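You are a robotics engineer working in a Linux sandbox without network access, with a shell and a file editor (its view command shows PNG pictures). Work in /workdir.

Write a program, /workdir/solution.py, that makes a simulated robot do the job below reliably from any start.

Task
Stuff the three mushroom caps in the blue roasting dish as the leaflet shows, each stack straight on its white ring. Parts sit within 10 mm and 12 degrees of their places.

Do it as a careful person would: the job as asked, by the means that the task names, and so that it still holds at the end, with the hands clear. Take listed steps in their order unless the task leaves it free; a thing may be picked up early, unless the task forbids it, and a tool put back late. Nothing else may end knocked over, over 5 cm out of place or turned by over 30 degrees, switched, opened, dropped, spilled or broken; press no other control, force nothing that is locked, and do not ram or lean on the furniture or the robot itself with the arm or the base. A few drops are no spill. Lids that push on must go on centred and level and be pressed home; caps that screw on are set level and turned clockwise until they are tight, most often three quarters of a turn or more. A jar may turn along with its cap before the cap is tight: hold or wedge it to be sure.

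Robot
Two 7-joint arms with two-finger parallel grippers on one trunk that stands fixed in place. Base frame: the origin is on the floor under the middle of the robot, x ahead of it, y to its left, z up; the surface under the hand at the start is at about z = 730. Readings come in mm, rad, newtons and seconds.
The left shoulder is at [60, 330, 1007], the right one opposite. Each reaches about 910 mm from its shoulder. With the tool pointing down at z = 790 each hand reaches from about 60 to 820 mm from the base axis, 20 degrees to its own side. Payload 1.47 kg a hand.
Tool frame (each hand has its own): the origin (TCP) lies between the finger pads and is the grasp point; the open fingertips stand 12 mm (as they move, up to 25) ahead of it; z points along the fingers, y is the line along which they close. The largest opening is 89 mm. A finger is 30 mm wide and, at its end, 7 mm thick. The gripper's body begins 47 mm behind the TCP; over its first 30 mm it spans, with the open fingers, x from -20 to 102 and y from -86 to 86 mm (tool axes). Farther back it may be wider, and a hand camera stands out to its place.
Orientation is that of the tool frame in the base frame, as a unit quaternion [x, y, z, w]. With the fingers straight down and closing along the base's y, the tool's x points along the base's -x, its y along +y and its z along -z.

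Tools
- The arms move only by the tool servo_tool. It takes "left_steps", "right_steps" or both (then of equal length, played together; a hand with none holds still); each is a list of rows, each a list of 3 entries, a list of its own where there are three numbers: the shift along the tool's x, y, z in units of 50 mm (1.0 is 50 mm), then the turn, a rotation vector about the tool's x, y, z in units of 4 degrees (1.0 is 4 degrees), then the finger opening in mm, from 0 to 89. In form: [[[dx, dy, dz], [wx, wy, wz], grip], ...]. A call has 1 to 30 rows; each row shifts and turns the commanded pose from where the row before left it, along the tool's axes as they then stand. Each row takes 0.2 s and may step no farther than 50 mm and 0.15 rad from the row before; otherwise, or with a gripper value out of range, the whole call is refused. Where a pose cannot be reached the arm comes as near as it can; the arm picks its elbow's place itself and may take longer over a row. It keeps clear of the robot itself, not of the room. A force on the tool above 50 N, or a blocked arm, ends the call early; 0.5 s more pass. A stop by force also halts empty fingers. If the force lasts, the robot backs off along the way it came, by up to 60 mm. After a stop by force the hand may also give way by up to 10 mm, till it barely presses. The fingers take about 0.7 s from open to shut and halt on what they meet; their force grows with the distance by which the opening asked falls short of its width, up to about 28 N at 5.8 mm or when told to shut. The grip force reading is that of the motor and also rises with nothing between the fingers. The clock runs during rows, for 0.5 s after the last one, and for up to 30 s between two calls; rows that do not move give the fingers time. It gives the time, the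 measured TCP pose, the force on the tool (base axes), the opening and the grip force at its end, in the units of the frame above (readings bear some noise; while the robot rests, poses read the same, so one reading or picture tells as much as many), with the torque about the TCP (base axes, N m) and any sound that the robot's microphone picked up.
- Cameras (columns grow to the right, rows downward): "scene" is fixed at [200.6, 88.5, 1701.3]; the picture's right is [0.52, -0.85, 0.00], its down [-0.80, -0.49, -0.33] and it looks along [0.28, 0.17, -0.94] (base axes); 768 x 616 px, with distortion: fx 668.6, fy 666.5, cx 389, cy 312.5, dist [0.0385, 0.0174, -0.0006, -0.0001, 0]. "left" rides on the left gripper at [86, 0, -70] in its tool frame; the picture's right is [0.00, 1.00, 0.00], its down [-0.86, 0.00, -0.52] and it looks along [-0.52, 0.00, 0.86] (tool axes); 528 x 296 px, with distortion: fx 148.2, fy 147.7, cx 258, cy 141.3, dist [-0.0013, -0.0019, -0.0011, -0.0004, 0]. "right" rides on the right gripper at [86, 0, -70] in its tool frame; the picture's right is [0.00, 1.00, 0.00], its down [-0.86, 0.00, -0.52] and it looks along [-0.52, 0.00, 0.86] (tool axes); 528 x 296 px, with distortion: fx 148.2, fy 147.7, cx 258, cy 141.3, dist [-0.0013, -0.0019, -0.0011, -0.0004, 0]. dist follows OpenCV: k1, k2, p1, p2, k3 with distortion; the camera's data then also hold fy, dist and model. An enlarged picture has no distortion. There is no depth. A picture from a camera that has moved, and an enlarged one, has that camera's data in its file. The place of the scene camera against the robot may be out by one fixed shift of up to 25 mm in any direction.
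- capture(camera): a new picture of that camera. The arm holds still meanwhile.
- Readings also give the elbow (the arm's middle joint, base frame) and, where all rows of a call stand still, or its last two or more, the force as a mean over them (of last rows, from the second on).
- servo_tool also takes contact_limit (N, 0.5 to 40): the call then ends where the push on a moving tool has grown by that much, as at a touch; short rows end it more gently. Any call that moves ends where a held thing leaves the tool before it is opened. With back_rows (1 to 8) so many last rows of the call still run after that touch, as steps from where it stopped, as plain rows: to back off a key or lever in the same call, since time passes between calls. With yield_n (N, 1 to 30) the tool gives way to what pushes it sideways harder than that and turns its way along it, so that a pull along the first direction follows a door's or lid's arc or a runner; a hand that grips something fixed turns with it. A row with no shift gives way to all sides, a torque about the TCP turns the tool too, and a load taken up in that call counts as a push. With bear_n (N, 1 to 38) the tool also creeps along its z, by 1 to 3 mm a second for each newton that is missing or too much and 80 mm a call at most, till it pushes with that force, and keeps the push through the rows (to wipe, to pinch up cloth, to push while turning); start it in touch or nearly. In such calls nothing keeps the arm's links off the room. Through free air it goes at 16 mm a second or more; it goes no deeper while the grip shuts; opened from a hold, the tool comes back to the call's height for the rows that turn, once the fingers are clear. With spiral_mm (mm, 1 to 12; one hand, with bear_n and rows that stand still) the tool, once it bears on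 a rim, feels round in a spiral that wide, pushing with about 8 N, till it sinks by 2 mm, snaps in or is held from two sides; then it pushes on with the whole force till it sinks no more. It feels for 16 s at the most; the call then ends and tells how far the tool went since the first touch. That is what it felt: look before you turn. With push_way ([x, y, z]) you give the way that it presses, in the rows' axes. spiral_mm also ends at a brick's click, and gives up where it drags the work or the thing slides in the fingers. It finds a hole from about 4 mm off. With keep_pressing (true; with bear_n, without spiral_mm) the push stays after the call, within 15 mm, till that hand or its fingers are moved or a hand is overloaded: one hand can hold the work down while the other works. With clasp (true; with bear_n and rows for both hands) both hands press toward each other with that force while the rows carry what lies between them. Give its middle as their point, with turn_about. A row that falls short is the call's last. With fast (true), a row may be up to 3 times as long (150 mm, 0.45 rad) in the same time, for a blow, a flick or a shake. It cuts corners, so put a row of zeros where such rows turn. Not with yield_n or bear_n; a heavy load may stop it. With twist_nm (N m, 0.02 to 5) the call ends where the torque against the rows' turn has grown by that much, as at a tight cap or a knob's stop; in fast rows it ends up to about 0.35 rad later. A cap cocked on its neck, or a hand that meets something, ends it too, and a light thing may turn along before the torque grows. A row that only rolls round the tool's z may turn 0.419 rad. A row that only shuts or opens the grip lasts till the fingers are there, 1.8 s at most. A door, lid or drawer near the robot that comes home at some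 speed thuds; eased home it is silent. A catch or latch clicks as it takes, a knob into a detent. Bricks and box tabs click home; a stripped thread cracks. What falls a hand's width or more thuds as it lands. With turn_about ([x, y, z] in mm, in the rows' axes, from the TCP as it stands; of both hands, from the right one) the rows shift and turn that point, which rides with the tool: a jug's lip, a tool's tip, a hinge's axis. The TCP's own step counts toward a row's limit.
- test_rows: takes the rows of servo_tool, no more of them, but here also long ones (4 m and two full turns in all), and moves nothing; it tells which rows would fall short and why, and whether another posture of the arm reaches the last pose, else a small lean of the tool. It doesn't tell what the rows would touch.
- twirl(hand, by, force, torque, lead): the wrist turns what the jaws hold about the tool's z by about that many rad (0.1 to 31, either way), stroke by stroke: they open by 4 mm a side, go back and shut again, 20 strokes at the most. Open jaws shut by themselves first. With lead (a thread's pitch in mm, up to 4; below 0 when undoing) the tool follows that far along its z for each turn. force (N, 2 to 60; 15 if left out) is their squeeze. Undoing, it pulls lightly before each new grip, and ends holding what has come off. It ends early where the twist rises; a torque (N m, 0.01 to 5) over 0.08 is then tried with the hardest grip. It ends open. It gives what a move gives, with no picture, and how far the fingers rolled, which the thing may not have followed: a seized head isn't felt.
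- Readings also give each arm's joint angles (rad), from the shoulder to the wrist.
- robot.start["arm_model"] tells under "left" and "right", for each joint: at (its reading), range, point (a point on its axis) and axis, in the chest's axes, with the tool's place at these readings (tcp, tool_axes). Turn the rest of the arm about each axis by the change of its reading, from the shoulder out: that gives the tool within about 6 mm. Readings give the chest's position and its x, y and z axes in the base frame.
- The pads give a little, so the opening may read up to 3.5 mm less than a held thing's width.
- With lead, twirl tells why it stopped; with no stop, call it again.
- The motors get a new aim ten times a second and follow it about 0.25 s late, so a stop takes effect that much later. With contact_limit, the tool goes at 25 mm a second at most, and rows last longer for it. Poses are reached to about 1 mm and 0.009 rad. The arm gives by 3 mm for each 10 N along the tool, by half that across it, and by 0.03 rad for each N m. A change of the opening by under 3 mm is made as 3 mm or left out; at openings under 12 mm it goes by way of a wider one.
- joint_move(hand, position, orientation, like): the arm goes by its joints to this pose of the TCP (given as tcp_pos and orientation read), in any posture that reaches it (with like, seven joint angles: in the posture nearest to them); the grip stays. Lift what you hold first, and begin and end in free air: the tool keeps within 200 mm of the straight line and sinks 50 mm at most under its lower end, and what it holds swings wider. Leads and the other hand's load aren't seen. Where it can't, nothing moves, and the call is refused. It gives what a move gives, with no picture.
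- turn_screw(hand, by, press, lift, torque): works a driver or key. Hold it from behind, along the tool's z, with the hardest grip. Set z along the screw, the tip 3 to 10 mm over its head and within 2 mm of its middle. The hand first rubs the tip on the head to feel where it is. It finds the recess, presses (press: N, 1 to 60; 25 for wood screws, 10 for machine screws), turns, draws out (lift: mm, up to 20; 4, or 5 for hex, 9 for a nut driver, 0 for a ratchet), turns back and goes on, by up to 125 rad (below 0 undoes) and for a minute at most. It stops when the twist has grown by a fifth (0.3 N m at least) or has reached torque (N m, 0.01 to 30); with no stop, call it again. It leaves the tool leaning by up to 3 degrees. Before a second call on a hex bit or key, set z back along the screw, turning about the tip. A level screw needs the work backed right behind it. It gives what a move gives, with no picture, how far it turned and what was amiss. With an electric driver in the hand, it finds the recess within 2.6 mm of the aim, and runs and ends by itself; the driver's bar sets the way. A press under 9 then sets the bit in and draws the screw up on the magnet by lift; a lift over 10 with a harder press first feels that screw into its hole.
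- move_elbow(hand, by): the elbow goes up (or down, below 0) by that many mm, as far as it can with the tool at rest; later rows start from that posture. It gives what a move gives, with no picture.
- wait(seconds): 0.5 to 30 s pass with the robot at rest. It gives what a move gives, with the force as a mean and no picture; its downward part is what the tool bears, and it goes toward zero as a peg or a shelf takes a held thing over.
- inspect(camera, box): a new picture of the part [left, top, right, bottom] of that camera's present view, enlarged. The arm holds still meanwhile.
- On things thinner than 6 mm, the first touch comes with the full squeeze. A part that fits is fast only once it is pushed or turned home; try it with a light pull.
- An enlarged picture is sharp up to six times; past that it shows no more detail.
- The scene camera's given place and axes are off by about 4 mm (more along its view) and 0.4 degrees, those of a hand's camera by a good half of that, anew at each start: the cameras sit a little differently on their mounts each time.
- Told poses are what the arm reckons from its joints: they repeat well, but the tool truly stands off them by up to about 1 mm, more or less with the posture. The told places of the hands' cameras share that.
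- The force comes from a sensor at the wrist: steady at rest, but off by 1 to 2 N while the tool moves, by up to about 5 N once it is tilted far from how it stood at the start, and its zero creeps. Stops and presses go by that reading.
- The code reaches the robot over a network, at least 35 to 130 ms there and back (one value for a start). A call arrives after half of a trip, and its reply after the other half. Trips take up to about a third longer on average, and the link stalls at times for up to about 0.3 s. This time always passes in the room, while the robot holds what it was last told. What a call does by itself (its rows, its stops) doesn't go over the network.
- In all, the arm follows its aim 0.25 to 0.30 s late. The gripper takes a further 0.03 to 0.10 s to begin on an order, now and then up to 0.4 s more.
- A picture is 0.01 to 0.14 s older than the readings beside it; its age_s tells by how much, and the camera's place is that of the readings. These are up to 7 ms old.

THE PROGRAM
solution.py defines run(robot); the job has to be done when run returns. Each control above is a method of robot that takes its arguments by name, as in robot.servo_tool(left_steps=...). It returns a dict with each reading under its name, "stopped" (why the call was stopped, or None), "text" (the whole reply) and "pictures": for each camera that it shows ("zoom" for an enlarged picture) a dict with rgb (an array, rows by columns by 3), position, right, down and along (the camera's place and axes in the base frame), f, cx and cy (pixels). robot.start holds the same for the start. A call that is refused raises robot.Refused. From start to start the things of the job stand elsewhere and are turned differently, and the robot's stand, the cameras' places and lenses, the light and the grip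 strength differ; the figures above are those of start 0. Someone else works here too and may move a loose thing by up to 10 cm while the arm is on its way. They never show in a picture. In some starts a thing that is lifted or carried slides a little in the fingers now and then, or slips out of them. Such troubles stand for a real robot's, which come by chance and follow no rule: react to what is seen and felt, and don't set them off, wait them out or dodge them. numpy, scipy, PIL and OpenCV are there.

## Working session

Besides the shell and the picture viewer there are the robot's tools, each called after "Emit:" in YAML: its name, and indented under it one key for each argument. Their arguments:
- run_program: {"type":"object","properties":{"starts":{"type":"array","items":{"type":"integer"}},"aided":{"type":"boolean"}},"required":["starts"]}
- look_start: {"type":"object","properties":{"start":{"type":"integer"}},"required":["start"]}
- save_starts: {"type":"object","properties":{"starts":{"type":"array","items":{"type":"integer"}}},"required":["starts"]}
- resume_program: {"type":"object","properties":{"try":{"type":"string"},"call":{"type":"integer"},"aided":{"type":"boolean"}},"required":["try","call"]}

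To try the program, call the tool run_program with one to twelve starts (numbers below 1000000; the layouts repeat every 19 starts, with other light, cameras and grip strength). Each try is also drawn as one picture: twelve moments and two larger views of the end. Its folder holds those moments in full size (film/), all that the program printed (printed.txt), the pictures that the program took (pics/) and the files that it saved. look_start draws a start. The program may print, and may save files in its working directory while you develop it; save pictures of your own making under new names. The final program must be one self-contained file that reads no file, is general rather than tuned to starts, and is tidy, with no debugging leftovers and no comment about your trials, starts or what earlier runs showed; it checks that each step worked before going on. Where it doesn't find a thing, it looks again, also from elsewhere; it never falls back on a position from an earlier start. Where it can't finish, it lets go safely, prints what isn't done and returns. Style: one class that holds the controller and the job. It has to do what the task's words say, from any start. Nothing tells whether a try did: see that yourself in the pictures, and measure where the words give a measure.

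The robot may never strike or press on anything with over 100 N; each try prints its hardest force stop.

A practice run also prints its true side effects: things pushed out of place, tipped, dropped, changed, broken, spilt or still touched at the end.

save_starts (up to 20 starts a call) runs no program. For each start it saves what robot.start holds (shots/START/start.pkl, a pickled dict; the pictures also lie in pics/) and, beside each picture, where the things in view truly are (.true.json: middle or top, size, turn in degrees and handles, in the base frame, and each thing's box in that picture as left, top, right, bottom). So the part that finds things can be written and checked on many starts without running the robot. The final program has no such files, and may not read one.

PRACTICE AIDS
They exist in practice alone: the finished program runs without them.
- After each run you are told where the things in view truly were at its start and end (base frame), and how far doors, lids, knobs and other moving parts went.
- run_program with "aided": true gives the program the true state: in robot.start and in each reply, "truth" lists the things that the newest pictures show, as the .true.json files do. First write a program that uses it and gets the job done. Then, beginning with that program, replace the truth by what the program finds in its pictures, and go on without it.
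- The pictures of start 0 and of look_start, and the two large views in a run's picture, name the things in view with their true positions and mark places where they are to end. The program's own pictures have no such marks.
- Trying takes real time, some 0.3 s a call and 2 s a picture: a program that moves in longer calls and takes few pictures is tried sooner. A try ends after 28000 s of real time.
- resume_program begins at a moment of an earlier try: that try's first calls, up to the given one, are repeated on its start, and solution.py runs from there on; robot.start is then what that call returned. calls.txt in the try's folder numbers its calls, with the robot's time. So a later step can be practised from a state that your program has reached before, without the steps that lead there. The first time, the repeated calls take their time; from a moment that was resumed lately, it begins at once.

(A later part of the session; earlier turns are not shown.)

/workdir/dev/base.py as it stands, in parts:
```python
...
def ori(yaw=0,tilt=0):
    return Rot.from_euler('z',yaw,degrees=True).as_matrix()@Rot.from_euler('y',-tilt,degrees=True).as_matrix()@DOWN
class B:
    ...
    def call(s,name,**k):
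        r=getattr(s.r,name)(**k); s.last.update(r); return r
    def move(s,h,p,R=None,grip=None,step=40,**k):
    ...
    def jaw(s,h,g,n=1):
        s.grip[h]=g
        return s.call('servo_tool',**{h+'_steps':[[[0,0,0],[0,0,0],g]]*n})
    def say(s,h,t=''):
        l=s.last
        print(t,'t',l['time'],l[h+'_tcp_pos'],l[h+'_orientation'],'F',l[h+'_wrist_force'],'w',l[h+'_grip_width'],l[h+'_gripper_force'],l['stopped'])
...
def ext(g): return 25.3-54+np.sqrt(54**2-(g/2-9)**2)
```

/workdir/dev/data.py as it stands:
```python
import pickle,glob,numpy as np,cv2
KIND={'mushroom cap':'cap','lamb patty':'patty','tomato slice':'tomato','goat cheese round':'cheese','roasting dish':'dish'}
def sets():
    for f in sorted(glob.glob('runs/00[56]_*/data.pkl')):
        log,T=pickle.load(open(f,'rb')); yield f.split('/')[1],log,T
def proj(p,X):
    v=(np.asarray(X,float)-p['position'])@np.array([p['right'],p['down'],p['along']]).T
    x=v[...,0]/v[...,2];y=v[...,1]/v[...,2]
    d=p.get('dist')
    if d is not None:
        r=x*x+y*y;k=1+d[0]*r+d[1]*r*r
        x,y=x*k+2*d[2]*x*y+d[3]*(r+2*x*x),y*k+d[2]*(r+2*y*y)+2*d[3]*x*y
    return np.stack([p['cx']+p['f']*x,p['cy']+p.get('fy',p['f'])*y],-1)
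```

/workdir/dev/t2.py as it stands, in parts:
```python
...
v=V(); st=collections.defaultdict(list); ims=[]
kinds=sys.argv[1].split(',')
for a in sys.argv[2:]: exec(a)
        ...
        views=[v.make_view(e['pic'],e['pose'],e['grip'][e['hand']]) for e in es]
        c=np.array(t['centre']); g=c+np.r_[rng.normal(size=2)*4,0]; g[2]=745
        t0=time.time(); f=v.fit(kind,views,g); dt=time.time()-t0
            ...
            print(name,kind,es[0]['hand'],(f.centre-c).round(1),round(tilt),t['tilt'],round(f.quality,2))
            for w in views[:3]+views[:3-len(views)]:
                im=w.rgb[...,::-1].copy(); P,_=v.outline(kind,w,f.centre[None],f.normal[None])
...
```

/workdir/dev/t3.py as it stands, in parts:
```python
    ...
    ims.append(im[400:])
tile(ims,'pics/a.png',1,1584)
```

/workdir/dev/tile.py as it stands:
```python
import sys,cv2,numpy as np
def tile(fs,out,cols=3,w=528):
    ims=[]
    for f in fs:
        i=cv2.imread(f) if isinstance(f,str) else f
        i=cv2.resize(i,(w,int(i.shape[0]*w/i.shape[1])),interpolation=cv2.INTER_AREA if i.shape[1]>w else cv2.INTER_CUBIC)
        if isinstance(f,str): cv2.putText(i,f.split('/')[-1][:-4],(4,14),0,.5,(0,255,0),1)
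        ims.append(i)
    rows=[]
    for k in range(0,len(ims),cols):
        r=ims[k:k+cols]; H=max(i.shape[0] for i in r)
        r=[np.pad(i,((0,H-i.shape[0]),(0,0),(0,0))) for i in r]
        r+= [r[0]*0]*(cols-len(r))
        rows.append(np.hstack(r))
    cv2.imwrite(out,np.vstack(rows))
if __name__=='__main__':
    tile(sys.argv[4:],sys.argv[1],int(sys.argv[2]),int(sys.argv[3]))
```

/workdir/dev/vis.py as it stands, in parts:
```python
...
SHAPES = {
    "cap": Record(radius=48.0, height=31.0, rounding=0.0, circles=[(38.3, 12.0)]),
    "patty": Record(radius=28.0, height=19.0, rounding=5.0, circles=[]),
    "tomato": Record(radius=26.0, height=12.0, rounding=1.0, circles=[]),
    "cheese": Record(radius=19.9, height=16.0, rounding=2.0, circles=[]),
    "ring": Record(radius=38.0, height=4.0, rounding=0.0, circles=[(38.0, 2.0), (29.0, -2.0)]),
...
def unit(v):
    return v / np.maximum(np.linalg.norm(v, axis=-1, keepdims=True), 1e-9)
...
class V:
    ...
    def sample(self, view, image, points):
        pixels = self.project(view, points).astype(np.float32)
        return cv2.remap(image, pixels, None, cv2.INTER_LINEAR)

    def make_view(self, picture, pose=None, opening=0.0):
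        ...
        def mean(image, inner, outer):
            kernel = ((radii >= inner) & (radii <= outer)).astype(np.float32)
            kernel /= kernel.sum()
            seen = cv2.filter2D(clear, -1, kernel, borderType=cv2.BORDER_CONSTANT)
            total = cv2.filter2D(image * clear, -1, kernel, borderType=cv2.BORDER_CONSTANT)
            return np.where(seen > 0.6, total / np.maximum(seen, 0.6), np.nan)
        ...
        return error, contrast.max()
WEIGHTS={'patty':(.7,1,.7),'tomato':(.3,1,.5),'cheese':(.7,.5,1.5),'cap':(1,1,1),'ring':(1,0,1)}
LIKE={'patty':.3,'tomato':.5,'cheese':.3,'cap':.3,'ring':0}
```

```bash
cd /workdir; python3 - <<'E'
s=open('dev/vis.py').read()
s=s.replace('circles=[(38.3, 12.0)]','circles=[(38.8, 9.5)]').replace('radius=26.0, height=12.0, rounding=1.0','radius=25.0, height=13.2, rounding=1.0').replace('rounding=2.0, circles=[]','rounding=2.0, circles=[(19.9, 7.0)]')
open('dev/vis.py','w').write(s)
s=open('dev/t2.py').read()
s=s.replace("        c=np.array(t['centre']); g","        for w,e in zip(views,es): w.position=w.position+e['pose'][1]@M[name,e['hand']]\n        views=[views[i] for i in SEL if i<len(views)] if len(views)==3 else views\n        c=np.array(t['centre']); g")
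s=s.replace("kinds=sys","M=pickle.load(open('dev/mount.pkl','rb'));SEL=[0,1,2];kinds=sys").replace('>5.5','>3').replace("views[:3]+views[:3-len(views)]","(views*3)[:3]")
open('dev/t2.py','w').write(s)
E
python3 dev/t2.py cap,patty,tomato,cheese 'SEL=[1,2]' > /tmp/o2 & python3 dev/t2.py cap,patty,tomato,cheese; wait; echo TWO VIEWS; cat /tmp/o2; echo ONE;  python3 dev/t2.py patty,tomato,cheese 'SEL=[2]' | tail -3
```

```text
006_start19 cap left [0.2 0.4 4.7] 7 0 0.64
006_start6 patty right [ 0.3 -2.2 -2.5] 5 0 0.51
cap 33 mean [-0.76 -0.28  0.59  0.95  0.69  0.  ] sd [0.59 0.69 1.12 1.18 0.02 0.  ] q [0.64 0.65 0.69] flat tilt [0.77 1.24 7.3 ] tilted [] 0.09291577339172363
tomato 33 mean [-0.88 -0.18 -0.11  1.06  1.04  2.91] sd [0.5  0.49 0.64 0.75 0.03 7.  ] q [0.95 1.01 1.04] flat tilt [1.01 1.59 2.39] tilted [ 0.  1. -1.  4.  2.] 0.09291577339172363
patty 33 mean [-0.3   0.23 -0.34  1.12  0.59  4.21] sd [0.68 0.84 0.77 1.27 0.04 6.98] q [0.51 0.54 0.59] flat tilt [1.09 3.46 4.52] tilted [-1.  1. -1. -1. -1.  1. -0.  0.  1.] 0.09291577339172363
cheese 33 mean [-0.31  0.56 -0.28  0.87  0.74  3.09] sd [0.45 0.59 0.56 0.74 0.04 8.5 ] q [0.65 0.7  0.74] flat tilt [1.15 1.67 1.78] tilted [-1.  1. -1. -1.] 0.09291577339172363
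TWO VIEWS
005_start10 patty right [ 0.9  1.9 -3.3] 19 17 0.59
006_start19 cap left [0.2 0.4 4.7] 7 0 0.64
006_start3 patty right [-0.4  0.3  0.2] 5 0 0.54
006_start6 cheese right [-0.3 -0.2 -2. ] 33 0 0.7
006_start6 patty right [ 1.3 -1.3 -4. ] 7 0 0.57
006_start9 patty right [-0.3  1.9 -0.4] 6 0 0.59
cap 33 mean [-0.76 -0.28  0.59  0.95  0.69  0.  ] sd [0.59 0.69 1.12 1.18 0.02 0.  ] q [0.64 0.65 0.69] flat tilt [0.77 1.24 7.3 ] tilted [] 0.09759783744812012
tomato 33 mean [-0.96 -0.29  0.09  1.19  1.04  2.91] sd [0.6  0.51 0.78 1.01 0.03 7.  ] q [1.   1.01 1.04] flat tilt [0.83 2.31 2.95] tilted [ 0.  3. -1.  3.  3.] 0.09759783744812012
patty 33 mean [-0.03  0.41 -0.68  2.12  0.59  4.21] sd [0.79 0.82 1.19 2.08 0.03 6.98] q [0.53 0.56 0.59] flat tilt [2.61 5.04 6.62] tilted [ 2.  1. -2. -2. -0.  1. -1.  2.  2.] 0.09759783744812012
cheese 33 mean [-0.06  0.65 -0.47  2.15  0.74  3.09] sd [0.52 0.65 0.73 5.55 0.04 8.5 ] q [0.65 0.68 0.72] flat tilt [ 0.96  1.94 33.29] tilted [-1.  2.  2.  1.] 0.09759783744812012
ONE
tomato 33 mean [-1.38 -0.2   1.12  1.99  1.06  2.91] sd [0.68 0.51 0.99 2.12 0.04 7.  ] q [0.98 1.02 1.05] flat tilt [1.98 2.65 3.06] tilted [13. -0.  1. -1.  3.] 0.11405038833618164
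patty 33 mean [ 0.29  0.46 -1.02  6.17  0.6   4.21] sd [1.22 0.85 1.88 8.59 0.03 6.98] q [0.52 0.57 0.6 ] flat tilt [ 4.43 17.94 43.82] tilted [ 4.  2. -2. -2. -0.  1.  4.  6.  2.] 0.11405038833618164
cheese 33 mean [-0.58  0.67  0.51 18.31  0.79  3.09] sd [ 1.28  0.74  2.02 13.68  0.06  8.5 ] q [0.64 0.72 0.78] flat tilt [26.46 33.57 34.72] tilted [10.  5.  2.  9.] 0.11405038833618164
```

```bash
cd /workdir; python3 - <<'E'
s=open('dev/vis.py').read()
s=s.replace('''WEIGHTS={''','''
    def stereo(self, first, second):
        """Points in space from two pictures taken side by side."""
        if (second.position - first.position) @ first.axes[0] < 0:
            first, second = second, first
        base = np.linalg.norm(second.position - first.position)
        right = (second.position - first.position) / base
        down = unit(np.cross(first.axes[2], right))
        rows, columns = np.mgrid[-140:110, -330:270]
        rays = (columns[..., None] * right + rows[..., None] * down) / first.fx + np.cross(right, down)
        images = [self.sample(v, v.rgb, v.position + 1000 * rays) for v in (first, second)]
        clear = [self.sample(v, cv2.erode(v.clear, np.ones((5, 5)), borderValue=0), v.position + 1000 * rays) > 0.99 for v in (first, second)]
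        matcher = cv2.StereoSGBM_create(0, 64, 5, P1=400, P2=2400, disp12MaxDiff=1, uniquenessRatio=12,
                                        speckleWindowSize=40, speckleRange=1)
        shift = matcher.compute(*images) / 16.0
        grey = cv2.GaussianBlur(images[0].mean(2), (0, 0), 1.0)
        texture = cv2.blur(np.abs(cv2.Sobel(grey, -1, 1, 0)) / 8, (5, 5))
        partner = np.take_along_axis(clear[1], (columns + 330 - shift).astype(int).clip(0, 599), 1)
        good = (shift > 5) & (texture > 1.5) & clear[0] & partner
        return first.position + rays[good] * (first.fx * base / shift[good])[:, None]
WEIGHTS={''')
open('dev/vis.py','w').write(s)
E
cat > dev/t6.py <<'E'
import sys;sys.path.insert(0,'dev')
from data import *; from vis import *; from tile import tile
v=V(); M=pickle.load(open('dev/mount.pkl','rb')); ims=[]
def mk(name,e):
    w=v.make_view(e['pic'],e['pose'],e['grip'][e['hand']]); w.position=w.position+e['pose'][1]@M[name,e['hand']]; return w
for name,log,T in list(sets())[:9]:
    D=np.array([t for k,t in T.items() if 'dish' in k[0]][0]['centre'])
    W=[mk(name,e) for e in log if e['tag']=='survey']
    P=np.concatenate([v.stereo(W[i],W[i+1]) for i in range(0,8,2)])
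    P=P[(P[:,2]>700)]; P=P[np.argsort(P[:,2])]
    im=np.zeros((400,560,3),np.uint8)
    q=np.c_[(D[1]+520-P[:,1])/2,(D[0]+380-P[:,0])/2].astype(int); ok=(q>=0).all(1)&(q<[560,400]).all(1)
    col=cv2.applyColorMap(((P[:,2]-780)/250*255).clip(0,255).astype(np.uint8)[:,None],cv2.COLORMAP_JET)[:,0]
    col[P[:,2]<785]=70
    im[q[ok,1],q[ok,0]]=col[ok]
    for k,t in T.items():
        if k[0] in KIND: cv2.circle(im,(int((D[1]+520-k[2])/2),int((D[0]+380-k[1])/2)),int(t['size'][1]/4),(255,255,255),1)
    cv2.putText(im,name,(5,390),0,.5,(0,255,0)); ims.append(im)
tile(ims,'pics/a.png',3,560)
E
time python3 dev/t6.py
```

```text
real	0m3.544s
user	0m3.396s
sys	0m0.351s
```

View /workdir/pics/a.png

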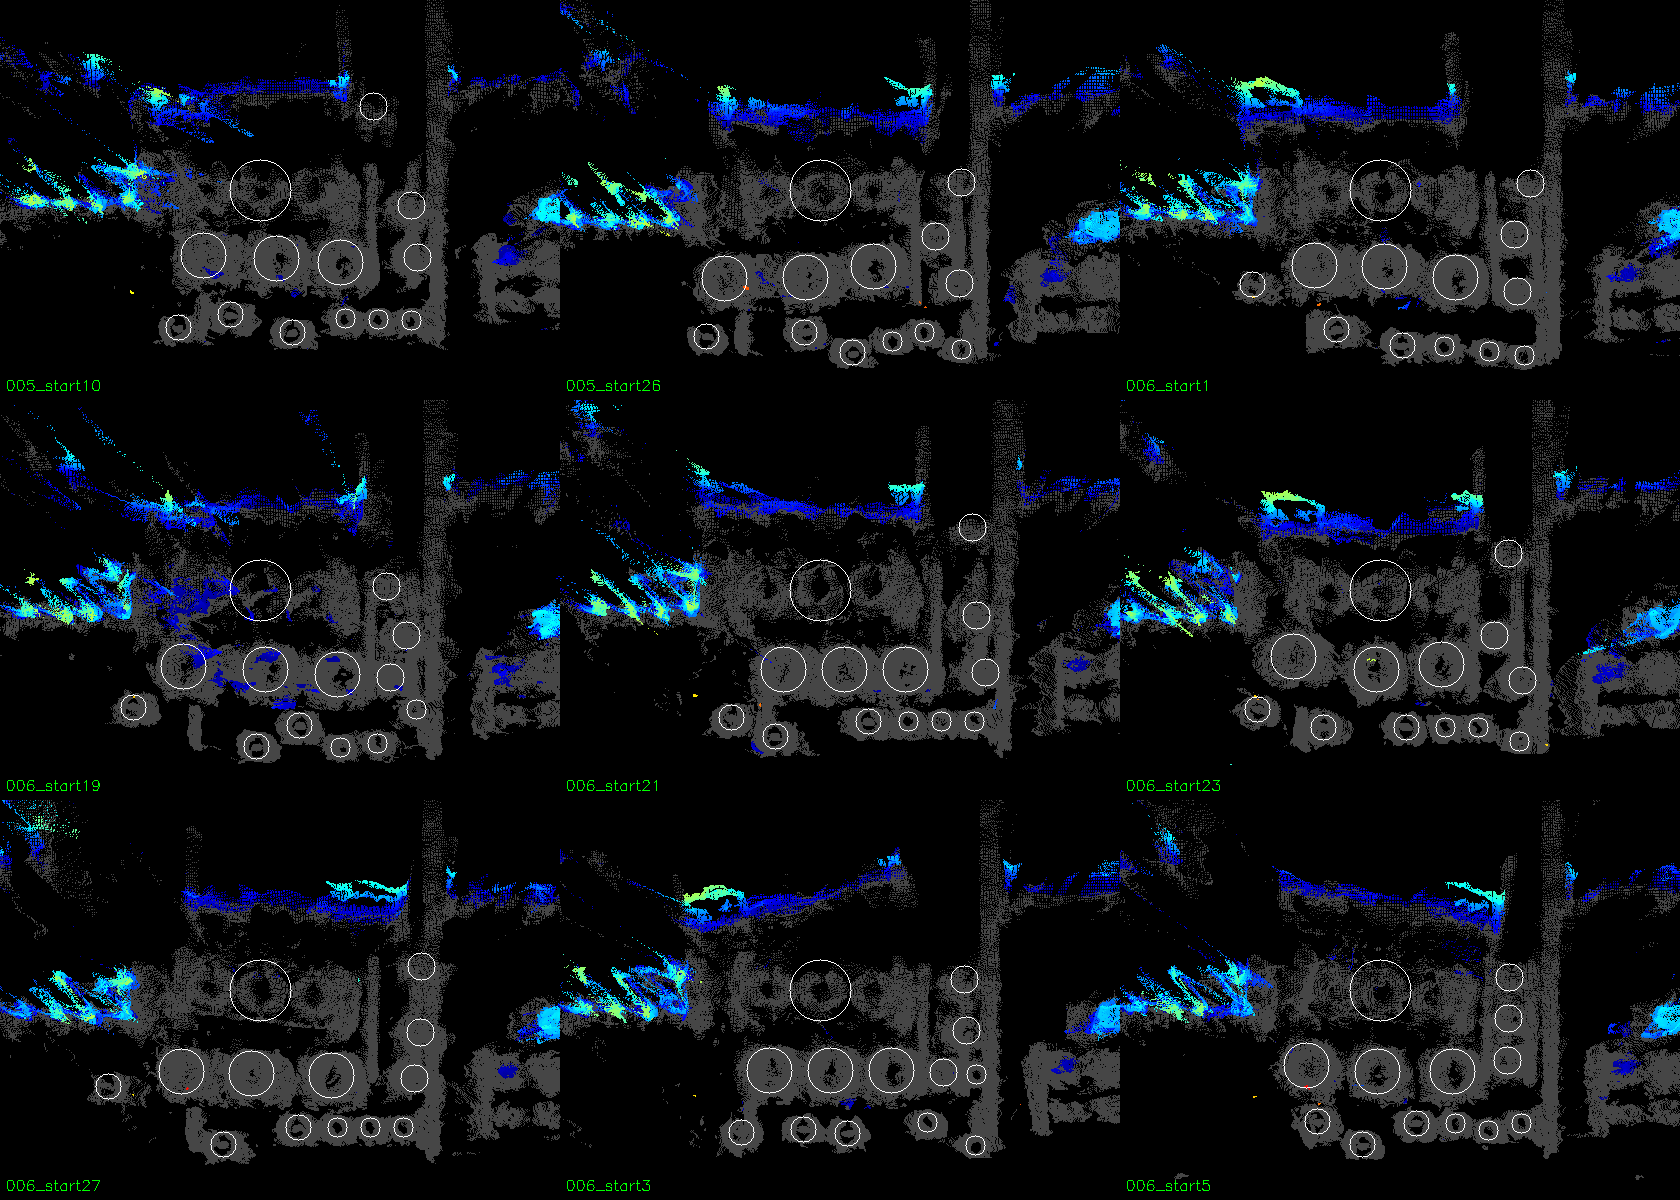

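```bash
cd /workdir; cat dev/base.py > solution.py; cat >> solution.py <<'E'
def run(robot):
    b=B(robot); h='left'; out=[]
    b.move('right',[300,-500,1020],ori(-70))
    b.move(h,[450,150,1150],ori(0,0)); b.move(h,[560,100,1250],ori(90,0)@Rot.from_euler('x',-75,degrees=True).as_matrix()); b.say(h)
    b.call('capture',camera='scene')
    b.move(h,[560,100,1250],ori(0,75)); b.say(h)
    b.call('capture',camera='scene')
    b.move(h,[450,150,1000],ori(0,0))
    r=robot.test_rows(left_steps=[[[-3,0,0],[0,0,0],80],[[-5,0,0],[0,0,0],80]]); print({k:v for k,v in r.items() if k not in('pictures','truth')})
    r=b.move(h,[450,-400,1000],ori(0,0)); b.say(h,'far'); print(r['text'][-300:])
    r=b.call('servo_tool',left_steps=[[[0,1,0],[0,0,0],89]]*2); b.say(h,'back 100')
    b.move(h,[450,0,900],ori(0,0))
    for name,P,top,dia,depth,gs in [('patty',[464,-48],757,57,10,[59,56,53]),('patty',[547,-80],757,57,10,[58,55,52]),('patty',[644,-41],757,57,10,[57,54,51]),('tomato',[367,134],752,52,9.5,[55,52,49]),('tomato',[404,467],742,52,9.5,[53,50,47,44]),('cheese',[332,-21],756,40,12,[41,38,35,32])]:
        R=ori(0 if P[1]<400 else 40)
        b.move(h,P+[830],R,grip=dia+16)
        b.move(h,P+[top-depth+ext(dia-2)],R,step=10,contact_limit=4); s=name
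        for g in gs:
            b.jaw(h,g); s+=' | %g: %.1f %.1f'%(g,b.last['left_grip_width'],b.last['left_gripper_force'])
        b.move(h,P+[800],R,step=10); b.call('wait',seconds=8); s+=' || %.1f %.1f'%(b.last['left_grip_width'],b.last['left_gripper_force'])+str(b.last['left_wrist_force'])
        b.move(h,P+[top-depth+ext(dia-2)+1],R,step=5); b.jaw(h,dia+10)
        b.jaw(h,gs[1]); s+=' again %.1f %.1f'%(b.last['left_grip_width'],b.last['left_gripper_force']); b.jaw(h,dia+10)
        b.move(h,P+[830],R); print(s)
E
```

```text
(no output)
```

Emit:
run_program:
  starts: [0]
  aided: true

```text
start 0: the program ran to its end; ended at 180 s after 85 calls; force stops 0; side effects: stuff patty1 broken; picture: runs/007_start0/film.png
truly, at the start (base frame, mm): roasting dish middle [638.0, 213.0, 741.0], turned -93.0 degrees; mushroom cap middle [485.0, 366.0, 745.0], turned 91.0 degrees; lamb patty middle [464.0, -48.0, 747.0], turned 89.0 degrees; tomato slice middle [404.0, 467.0, 736.0], turned -14.0 degrees; goat cheese round middle [324.0, 52.0, 746.0], turned -164.0 degrees; mushroom cap middle [479.0, 202.0, 745.0], turned 126.0 degrees; lamb patty middle [547.0, -80.0, 747.0], turned 8.0 degrees; tomato slice middle [326.0, 220.0, 745.0], turned 149.0 degrees; goat cheese round middle [332.0, -21.0, 748.0], turned -52.0 degrees; mushroom cap middle [469.0, 58.0, 745.0], turned -175.0 degrees; lamb patty middle [644.0, -41.0, 747.0], turned -46.0 degrees; tomato slice middle [367.0, 134.0, 746.0], turned 140.0 degrees; goat cheese round middle [399.0, -100.0, 748.0], turned 163.0 degrees; lamb skewer middle [594.0, 487.0, 829.0], turned 90.0 degrees; topping board middle [367.0, 115.0, 735.0], turned -90.0 degrees; lamb skewer middle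 [658.0, 487.0, 829.0], turned 137.0 degrees
truly, at the end (base frame, mm): roasting dish middle [638.0, 213.0, 741.0], turned -93.0 degrees; mushroom cap middle [485.0, 366.0, 745.0], turned 91.0 degrees; lamb patty middle [465.0, -48.0, 747.0], turned 89.0 degrees; tomato slice middle [404.0, 466.0, 736.0], turned -19.0 degrees; goat cheese round middle [324.0, 52.0, 746.0], turned -164.0 degrees; mushroom cap middle [479.0, 202.0, 745.0], turned 126.0 degrees; lamb patty middle [547.0, -79.0, 747.0], turned 9.0 degrees; tomato slice middle [326.0, 220.0, 745.0], turned 149.0 degrees; goat cheese round middle [333.0, -21.0, 748.0], turned -51.0 degrees; mushroom cap middle [469.0, 58.0, 745.0], turned -175.0 degrees; lamb patty middle [645.0, -41.0, 747.0], turned -46.0 degrees; tomato slice middle [369.0, 134.0, 745.0], turned 140.0 degrees; goat cheese round middle [399.0, -100.0, 748.0], turned 163.0 degrees; topping board middle [367.0, 115.0, 735.0], turned -90.0 degrees; patty board middle [547.0, -48.0, 734.0], turned -91.0 degrees; spout cap middle [392.0, -290.0, 748.0], turned 90.0 degrees
 t 7.5 [480.7, 136.7, 1177.6] [-0.183, 0.963, 0.141, -0.141] F [0.1, -0.7, 0.1] w 88.8 0.1 None
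 t 11.0 [559.9, 99.8, 1249.4] [0.0, 0.793, -0.001, 0.609] F [0.8, -0.4, -0.5] w 88.8 0.0 None
{'stopped': None, 'text': 'left hand would fall short: row 2 (row 2: the arm is stretched; short by 135.0 mm and 0.0 rad; no clear posture reaches the last pose from here)', 'left hand would fall short': 'row 2 (row 2: the arm is stretched; short by 135.0 mm and 0.0 rad; no clear posture reaches the last pose from here)'}
far t 17.0 [450.3, -224.4, 999.5] [-0.001, 1.0, -0.001, -0.002] F [0.7, -0.1, -0.1] w 88.8 0.0 None

right_gripper_force: 0.0
right_joint angles: [-0.11, -0.696, -0.382, 2.442, -0.246, 1.367, -2.278]
right_elbow: [-92.1, -332.9, 1263.0]
left joints allow a turn about the tool's z of: [0.698, -5.411]
chest position: [-0.1, 0.3, 1006.9]
chest axes: [[1.0, 0.0, 0.0], [0.0, 1.0, 0.0], [0.0, 0.0, 1.0]]
back 100 t 18.6 [449.5, -124.1, 1000.1] [-0.001, 1.0, 0.0, -0.003] F [0.3, -0.3, 0.0] w 88.8 0.0 None
patty | 59: 58.8 0.0 | 56: 55.9 0.4 | 53: 53.6 4.3 || 53.6 4.0[-0.1, -0.3, -0.6] again 55.9 0.1
patty | 58: 58.1 0.0 | 55: 55.1 0.2 | 52: 49.6 19.8 || 51.4 0.1[0.1, -0.3, -0.2] again 54.8 0.1
patty | 57: 57.0 0.8 | 54: 54.8 1.9 | 51: 52.5 6.4 || 52.5 6.6[0.4, -0.1, -0.9] again 54.4 0.4
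tomato | 55: 55.1 0.0 | 52: 52.5 0.0 | 49: 50.3 2.0 || 48.5 0.1[0.4, -0.2, 0.1] again 51.4 0.0
tomato | 53: 52.9 0.1 | 50: 50.0 0.8 | 47: 48.1 2.7 | 44: 45.5 4.4 || 44.8 1.5[-0.1, -0.1, -0.5] again 50.3 0.1
cheese | 41: 41.1 0.0 | 38: 39.2 1.6 | 35: 39.2 14.2 | 32: 38.9 26.6 || 38.9 26.4[0.2, -0.3, -0.5] again 39.2 3.2
```

```bash
cd /workdir; R=$(ls -d runs/*_start0 | tail -1); python3 dev/tile.py pics/a.png 2 768 $(ls $R/pics/*scene.png | tail -2); head -c 1500 $R/printed.txt
```

```text
 t 7.5 [480.7, 136.7, 1177.6] [-0.183, 0.963, 0.141, -0.141] F [0.1, -0.7, 0.1] w 88.8 0.1 None
 t 11.0 [559.9, 99.8, 1249.4] [0.0, 0.793, -0.001, 0.609] F [0.8, -0.4, -0.5] w 88.8 0.0 None
{'stopped': None, 'text': 'left hand would fall short: row 2 (row 2: the arm is stretched; short by 135.0 mm and 0.0 rad; no clear posture reaches the last pose from here)', 'left hand would fall short': 'row 2 (row 2: the arm is stretched; short by 135.0 mm and 0.0 rad; no clear posture reaches the last pose from here)'}
far t 17.0 [450.3, -224.4, 999.5] [-0.001, 1.0, -0.001, -0.002] F [0.7, -0.1, -0.1] w 88.8 0.0 None

right_gripper_force: 0.0
right_joint angles: [-0.11, -0.696, -0.382, 2.442, -0.246, 1.367, -2.278]
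right_elbow: [-92.1, -332.9, 1263.0]
left joints allow a turn about the tool's z of: [0.698, -5.411]
chest position: [-0.1, 0.3, 1006.9]
chest axes: [[1.0, 0.0, 0.0], [0.0, 1.0, 0.0], [0.0, 0.0, 1.0]]
back 100 t 18.6 [449.5, -124.1, 1000.1] [-0.001, 1.0, 0.0, -0.003] F [0.3, -0.3, 0.0] w 88.8 0.0 None
patty | 59: 58.8 0.0 | 56: 55.9 0.4 | 53: 53.6 4.3 || 53.6 4.0[-0.1, -0.3, -0.6] again 55.9 0.1
patty | 58: 58.1 0.0 | 55: 55.1 0.2 | 52: 49.6 19.8 || 51.4 0.1[0.1, -0.3, -0.2] again 54.8 0.1
patty | 57: 57.0 0.8 | 54: 54.8 1.9 | 51: 52.5 6.4 || 52.5 6.6[0.4, -0.1, -0.9] again 54.4 0.4
tomato | 55: 55.1 0.0 | 52: 52.5 0.0 | 49: 50.3 2.0 || 48.5 0.1[0.4, -0.2, 0.1] again 51.4 0.0
tomato | 53: 52.9 0.1 | 50: 50.0 0.8 | 47: 48.1 2.7 | 44: 45.5 4.4 || 44.8 1.5[-0.1, -0.1, -0.5] agai
```

View /workdir/pics/a.png

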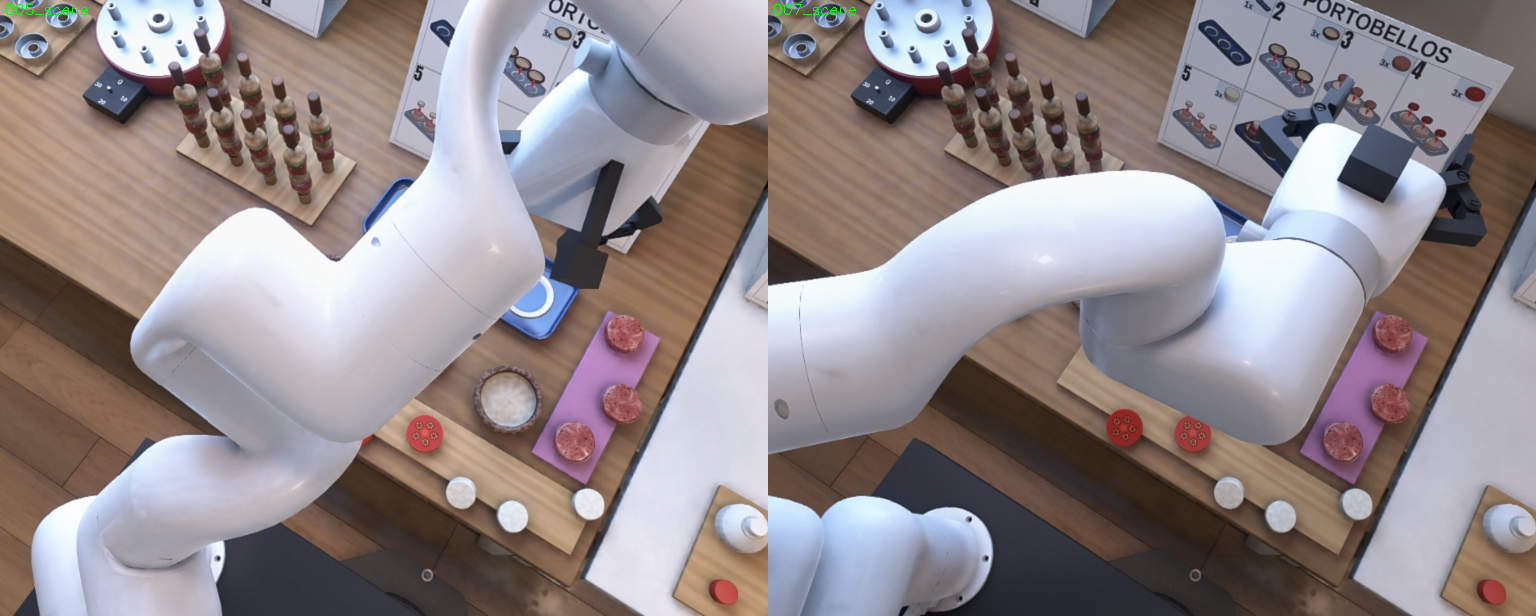

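```bash
cd /workdir && ls && ls dev runs && cat dev/base.py && cat solution.py
```

```text
dev
mont.py
pics
runs
shots
solution.py
start0
dev:
base.py
col.py
data.py
mount.pkl
show.py
t1.py
t2.py
t3.py
t4.py
t5.py
t6.py
tile.py
vis.py

runs:
001_start0
003_start0
004_start0
005_start10
005_start26
006_start1
006_start19
006_start21
006_start23
006_start27
006_start3
006_start5
006_start6
006_start9
007_start0
import numpy as np, pickle
from scipy.spatial.transform import Rotation as Rot
DOWN=np.diag([-1.,1,-1])
def ori(yaw=0,tilt=0):
    return Rot.from_euler('z',yaw,degrees=True).as_matrix()@Rot.from_euler('y',-tilt,degrees=True).as_matrix()@DOWN
class B:
    def __init__(s,robot):
        s.r=robot; s.last=dict(robot.start); s.grip={h:min(89,robot.start[h+'_grip_width']) for h in('left','right')}
    def pose(s,h):
        return np.array(s.last[h+'_tcp_pos'],float),Rot.from_quat(s.last[h+'_orientation']).as_matrix()
    def call(s,name,**k):
        r=getattr(s.r,name)(**k); s.last.update(r); return r
    def move(s,h,p,R=None,grip=None,step=40,**k):
        p0,R0=s.pose(h); p=np.array(p,float)
        if R is None:R=R0
        if grip is not None: s.grip[h]=grip
        w=Rot.from_matrix(R0.T@R).as_rotvec()
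        n=int(max(1,np.ceil(np.linalg.norm(p-p0)/step),np.ceil(np.linalg.norm(w)/0.13)))
        rows=[];Rc=R0
        for i in range(n):
            rows.append([(Rc.T@(p-p0)/n/50).tolist(),(np.degrees(w)/n/4).tolist(),s.grip[h]])
            Rc=Rc@Rot.from_rotvec(w/n).as_matrix()
        for i in range(0,n,30):
            r=s.call('servo_tool',**{h+'_steps':rows[i:i+30]},**k)
            if r['stopped']:break
        return r
    def jaw(s,h,g,n=1):
        s.grip[h]=g
        return s.call('servo_tool',**{h+'_steps':[[[0,0,0],[0,0,0],g]]*n})
    def say(s,h,t=''):
        l=s.last
        print(t,'t',l['time'],l[h+'_tcp_pos'],l[h+'_orientation'],'F',l[h+'_wrist_force'],'w',l[h+'_grip_width'],l[h+'_gripper_force'],l['stopped'])
    def truth(s,name):
        return [(t['centre'],t['tilt'],t['foot_top_z']) for t in s.last['truth'] if name in t['name']]
    def zoom(s,h,P,half):
        p,R=s.pose(h); c=p+R@[86,0,-70]
        ax=np.array([[0,1,0],[-.8562,0,-.5167],[-.5167,0,.8562]])@R.T
        v=ax@(np.array(P)-c); u=258+148.2*v[0]/v[2]; w=141.3+147.7*v[1]/v[2]
        hw=148.2*half/v[2]
        return s.call('inspect',camera=h,box=[int(max(0,u-hw*1.78)),int(max(0,w-hw)),int(min(528,u+hw*1.78)),int(min(296,w+hw))])
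def ext(g): return 25.3-54+np.sqrt(54**2-(g/2-9)**2)
import numpy as np, pickle
from scipy.spatial.transform import Rotation as Rot
DOWN=np.diag([-1.,1,-1])
def ori(yaw=0,tilt=0):
    return Rot.from_euler('z',yaw,degrees=True).as_matrix()@Rot.from_euler('y',-tilt,degrees=True).as_matrix()@DOWN
class B:
    def __init__(s,robot):
        s.r=robot; s.last=dict(robot.start); s.grip={h:min(89,robot.start[h+'_grip_width']) for h in('left','right')}
    def pose(s,h):
        return np.array(s.last[h+'_tcp_pos'],float),Rot.from_quat(s.last[h+'_orientation']).as_matrix()
    def call(s,name,**k):
        r=getattr(s.r,name)(**k); s.last.update(r); return r
    def move(s,h,p,R=None,grip=None,step=40,**k):
        p0,R0=s.pose(h); p=np.array(p,float)
        if R is None:R=R0
        if grip is not None: s.grip[h]=grip
        w=Rot.from_matrix(R0.T@R).as_rotvec()
        n=int(max(1,np.ceil(np.linalg.norm(p-p0)/step),np.ceil(np.linalg.norm(w)/0.13)))
        rows=[];Rc=R0
        for i in range(n):
            rows.append([(Rc.T@(p-p0)/n/50).tolist(),(np.degrees(w)/n/4).tolist(),s.grip[h]])
            Rc=Rc@Rot.from_rotvec(w/n).as_matrix()
        for i in range(0,n,30):
            r=s.call('servo_tool',**{h+'_steps':rows[i:i+30]},**k)
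            if r['stopped']:break
        return r
    def jaw(s,h,g,n=1):
        s.grip[h]=g
        return s.call('servo_tool',**{h+'_steps':[[[0,0,0],[0,0,0],g]]*n})
    def say(s,h,t=''):
        l=s.last
        print(t,'t',l['time'],l[h+'_tcp_pos'],l[h+'_orientation'],'F',l[h+'_wrist_force'],'w',l[h+'_grip_width'],l[h+'_gripper_force'],l['stopped'])
    def truth(s,name):
        return [(t['centre'],t['tilt'],t['foot_top_z']) for t in s.last['truth'] if name in t['name']]
    def zoom(s,h,P,half):
        p,R=s.pose(h); c=p+R@[86,0,-70]
        ax=np.array([[0,1,0],[-.8562,0,-.5167],[-.5167,0,.8562]])@R.T
        v=ax@(np.array(P)-c); u=258+148.2*v[0]/v[2]; w=141.3+147.7*v[1]/v[2]
        hw=148.2*half/v[2]
        return s.call('inspect',camera=h,box=[int(max(0,u-hw*1.78)),int(max(0,w-hw)),int(min(528,u+hw*1.78)),int(min(296,w+hw))])
def ext(g): return 25.3-54+np.sqrt(54**2-(g/2-9)**2)
def run(robot):
    b=B(robot); h='left'; out=[]
    b.move('right',[300,-500,1020],ori(-70))
    b.move(h,[450,150,1150],ori(0,0)); b.move(h,[560,100,1250],ori(90,0)@Rot.from_euler('x',-75,degrees=True).as_matrix()); b.say(h)
    b.call('capture',camera='scene')
    b.move(h,[560,100,1250],ori(0,75)); b.say(h)
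    b.call('capture',camera='scene')
    b.move(h,[450,150,1000],ori(0,0))
    r=robot.test_rows(left_steps=[[[-3,0,0],[0,0,0],80],[[-5,0,0],[0,0,0],80]]); print({k:v for k,v in r.items() if k not in('pictures','truth')})
    r=b.move(h,[450,-400,1000],ori(0,0)); b.say(h,'far'); print(r['text'][-300:])
    r=b.call('servo_tool',left_steps=[[[0,1,0],[0,0,0],89]]*2); b.say(h,'back 100')
    b.move(h,[450,0,900],ori(0,0))
    for name,P,top,dia,depth,gs in [('patty',[464,-48],757,57,10,[59,56,53]),('patty',[547,-80],757,57,10,[58,55,52]),('patty',[644,-41],757,57,10,[57,54,51]),('tomato',[367,134],752,52,9.5,[55,52,49]),('tomato',[404,467],742,52,9.5,[53,50,47,44]),('cheese',[332,-21],756,40,12,[41,38,35,32])]:
        R=ori(0 if P[1]<400 else 40)
        b.move(h,P+[830],R,grip=dia+16)
        b.move(h,P+[top-depth+ext(dia-2)],R,step=10,contact_limit=4); s=name
        for g in gs:
            b.jaw(h,g); s+=' | %g: %.1f %.1f'%(g,b.last['left_grip_width'],b.last['left_gripper_force'])
        b.move(h,P+[800],R,step=10); b.call('wait',seconds=8); s+=' || %.1f %.1f'%(b.last['left_grip_width'],b.last['left_gripper_force'])+str(b.last['left_wrist_force'])
        b.move(h,P+[top-depth+ext(dia-2)+1],R,step=5); b.jaw(h,dia+10)
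        b.jaw(h,gs[1]); s+=' again %.1f %.1f'%(b.last['left_grip_width'],b.last['left_gripper_force']); b.jaw(h,dia+10)
        b.move(h,P+[830],R); print(s)
```

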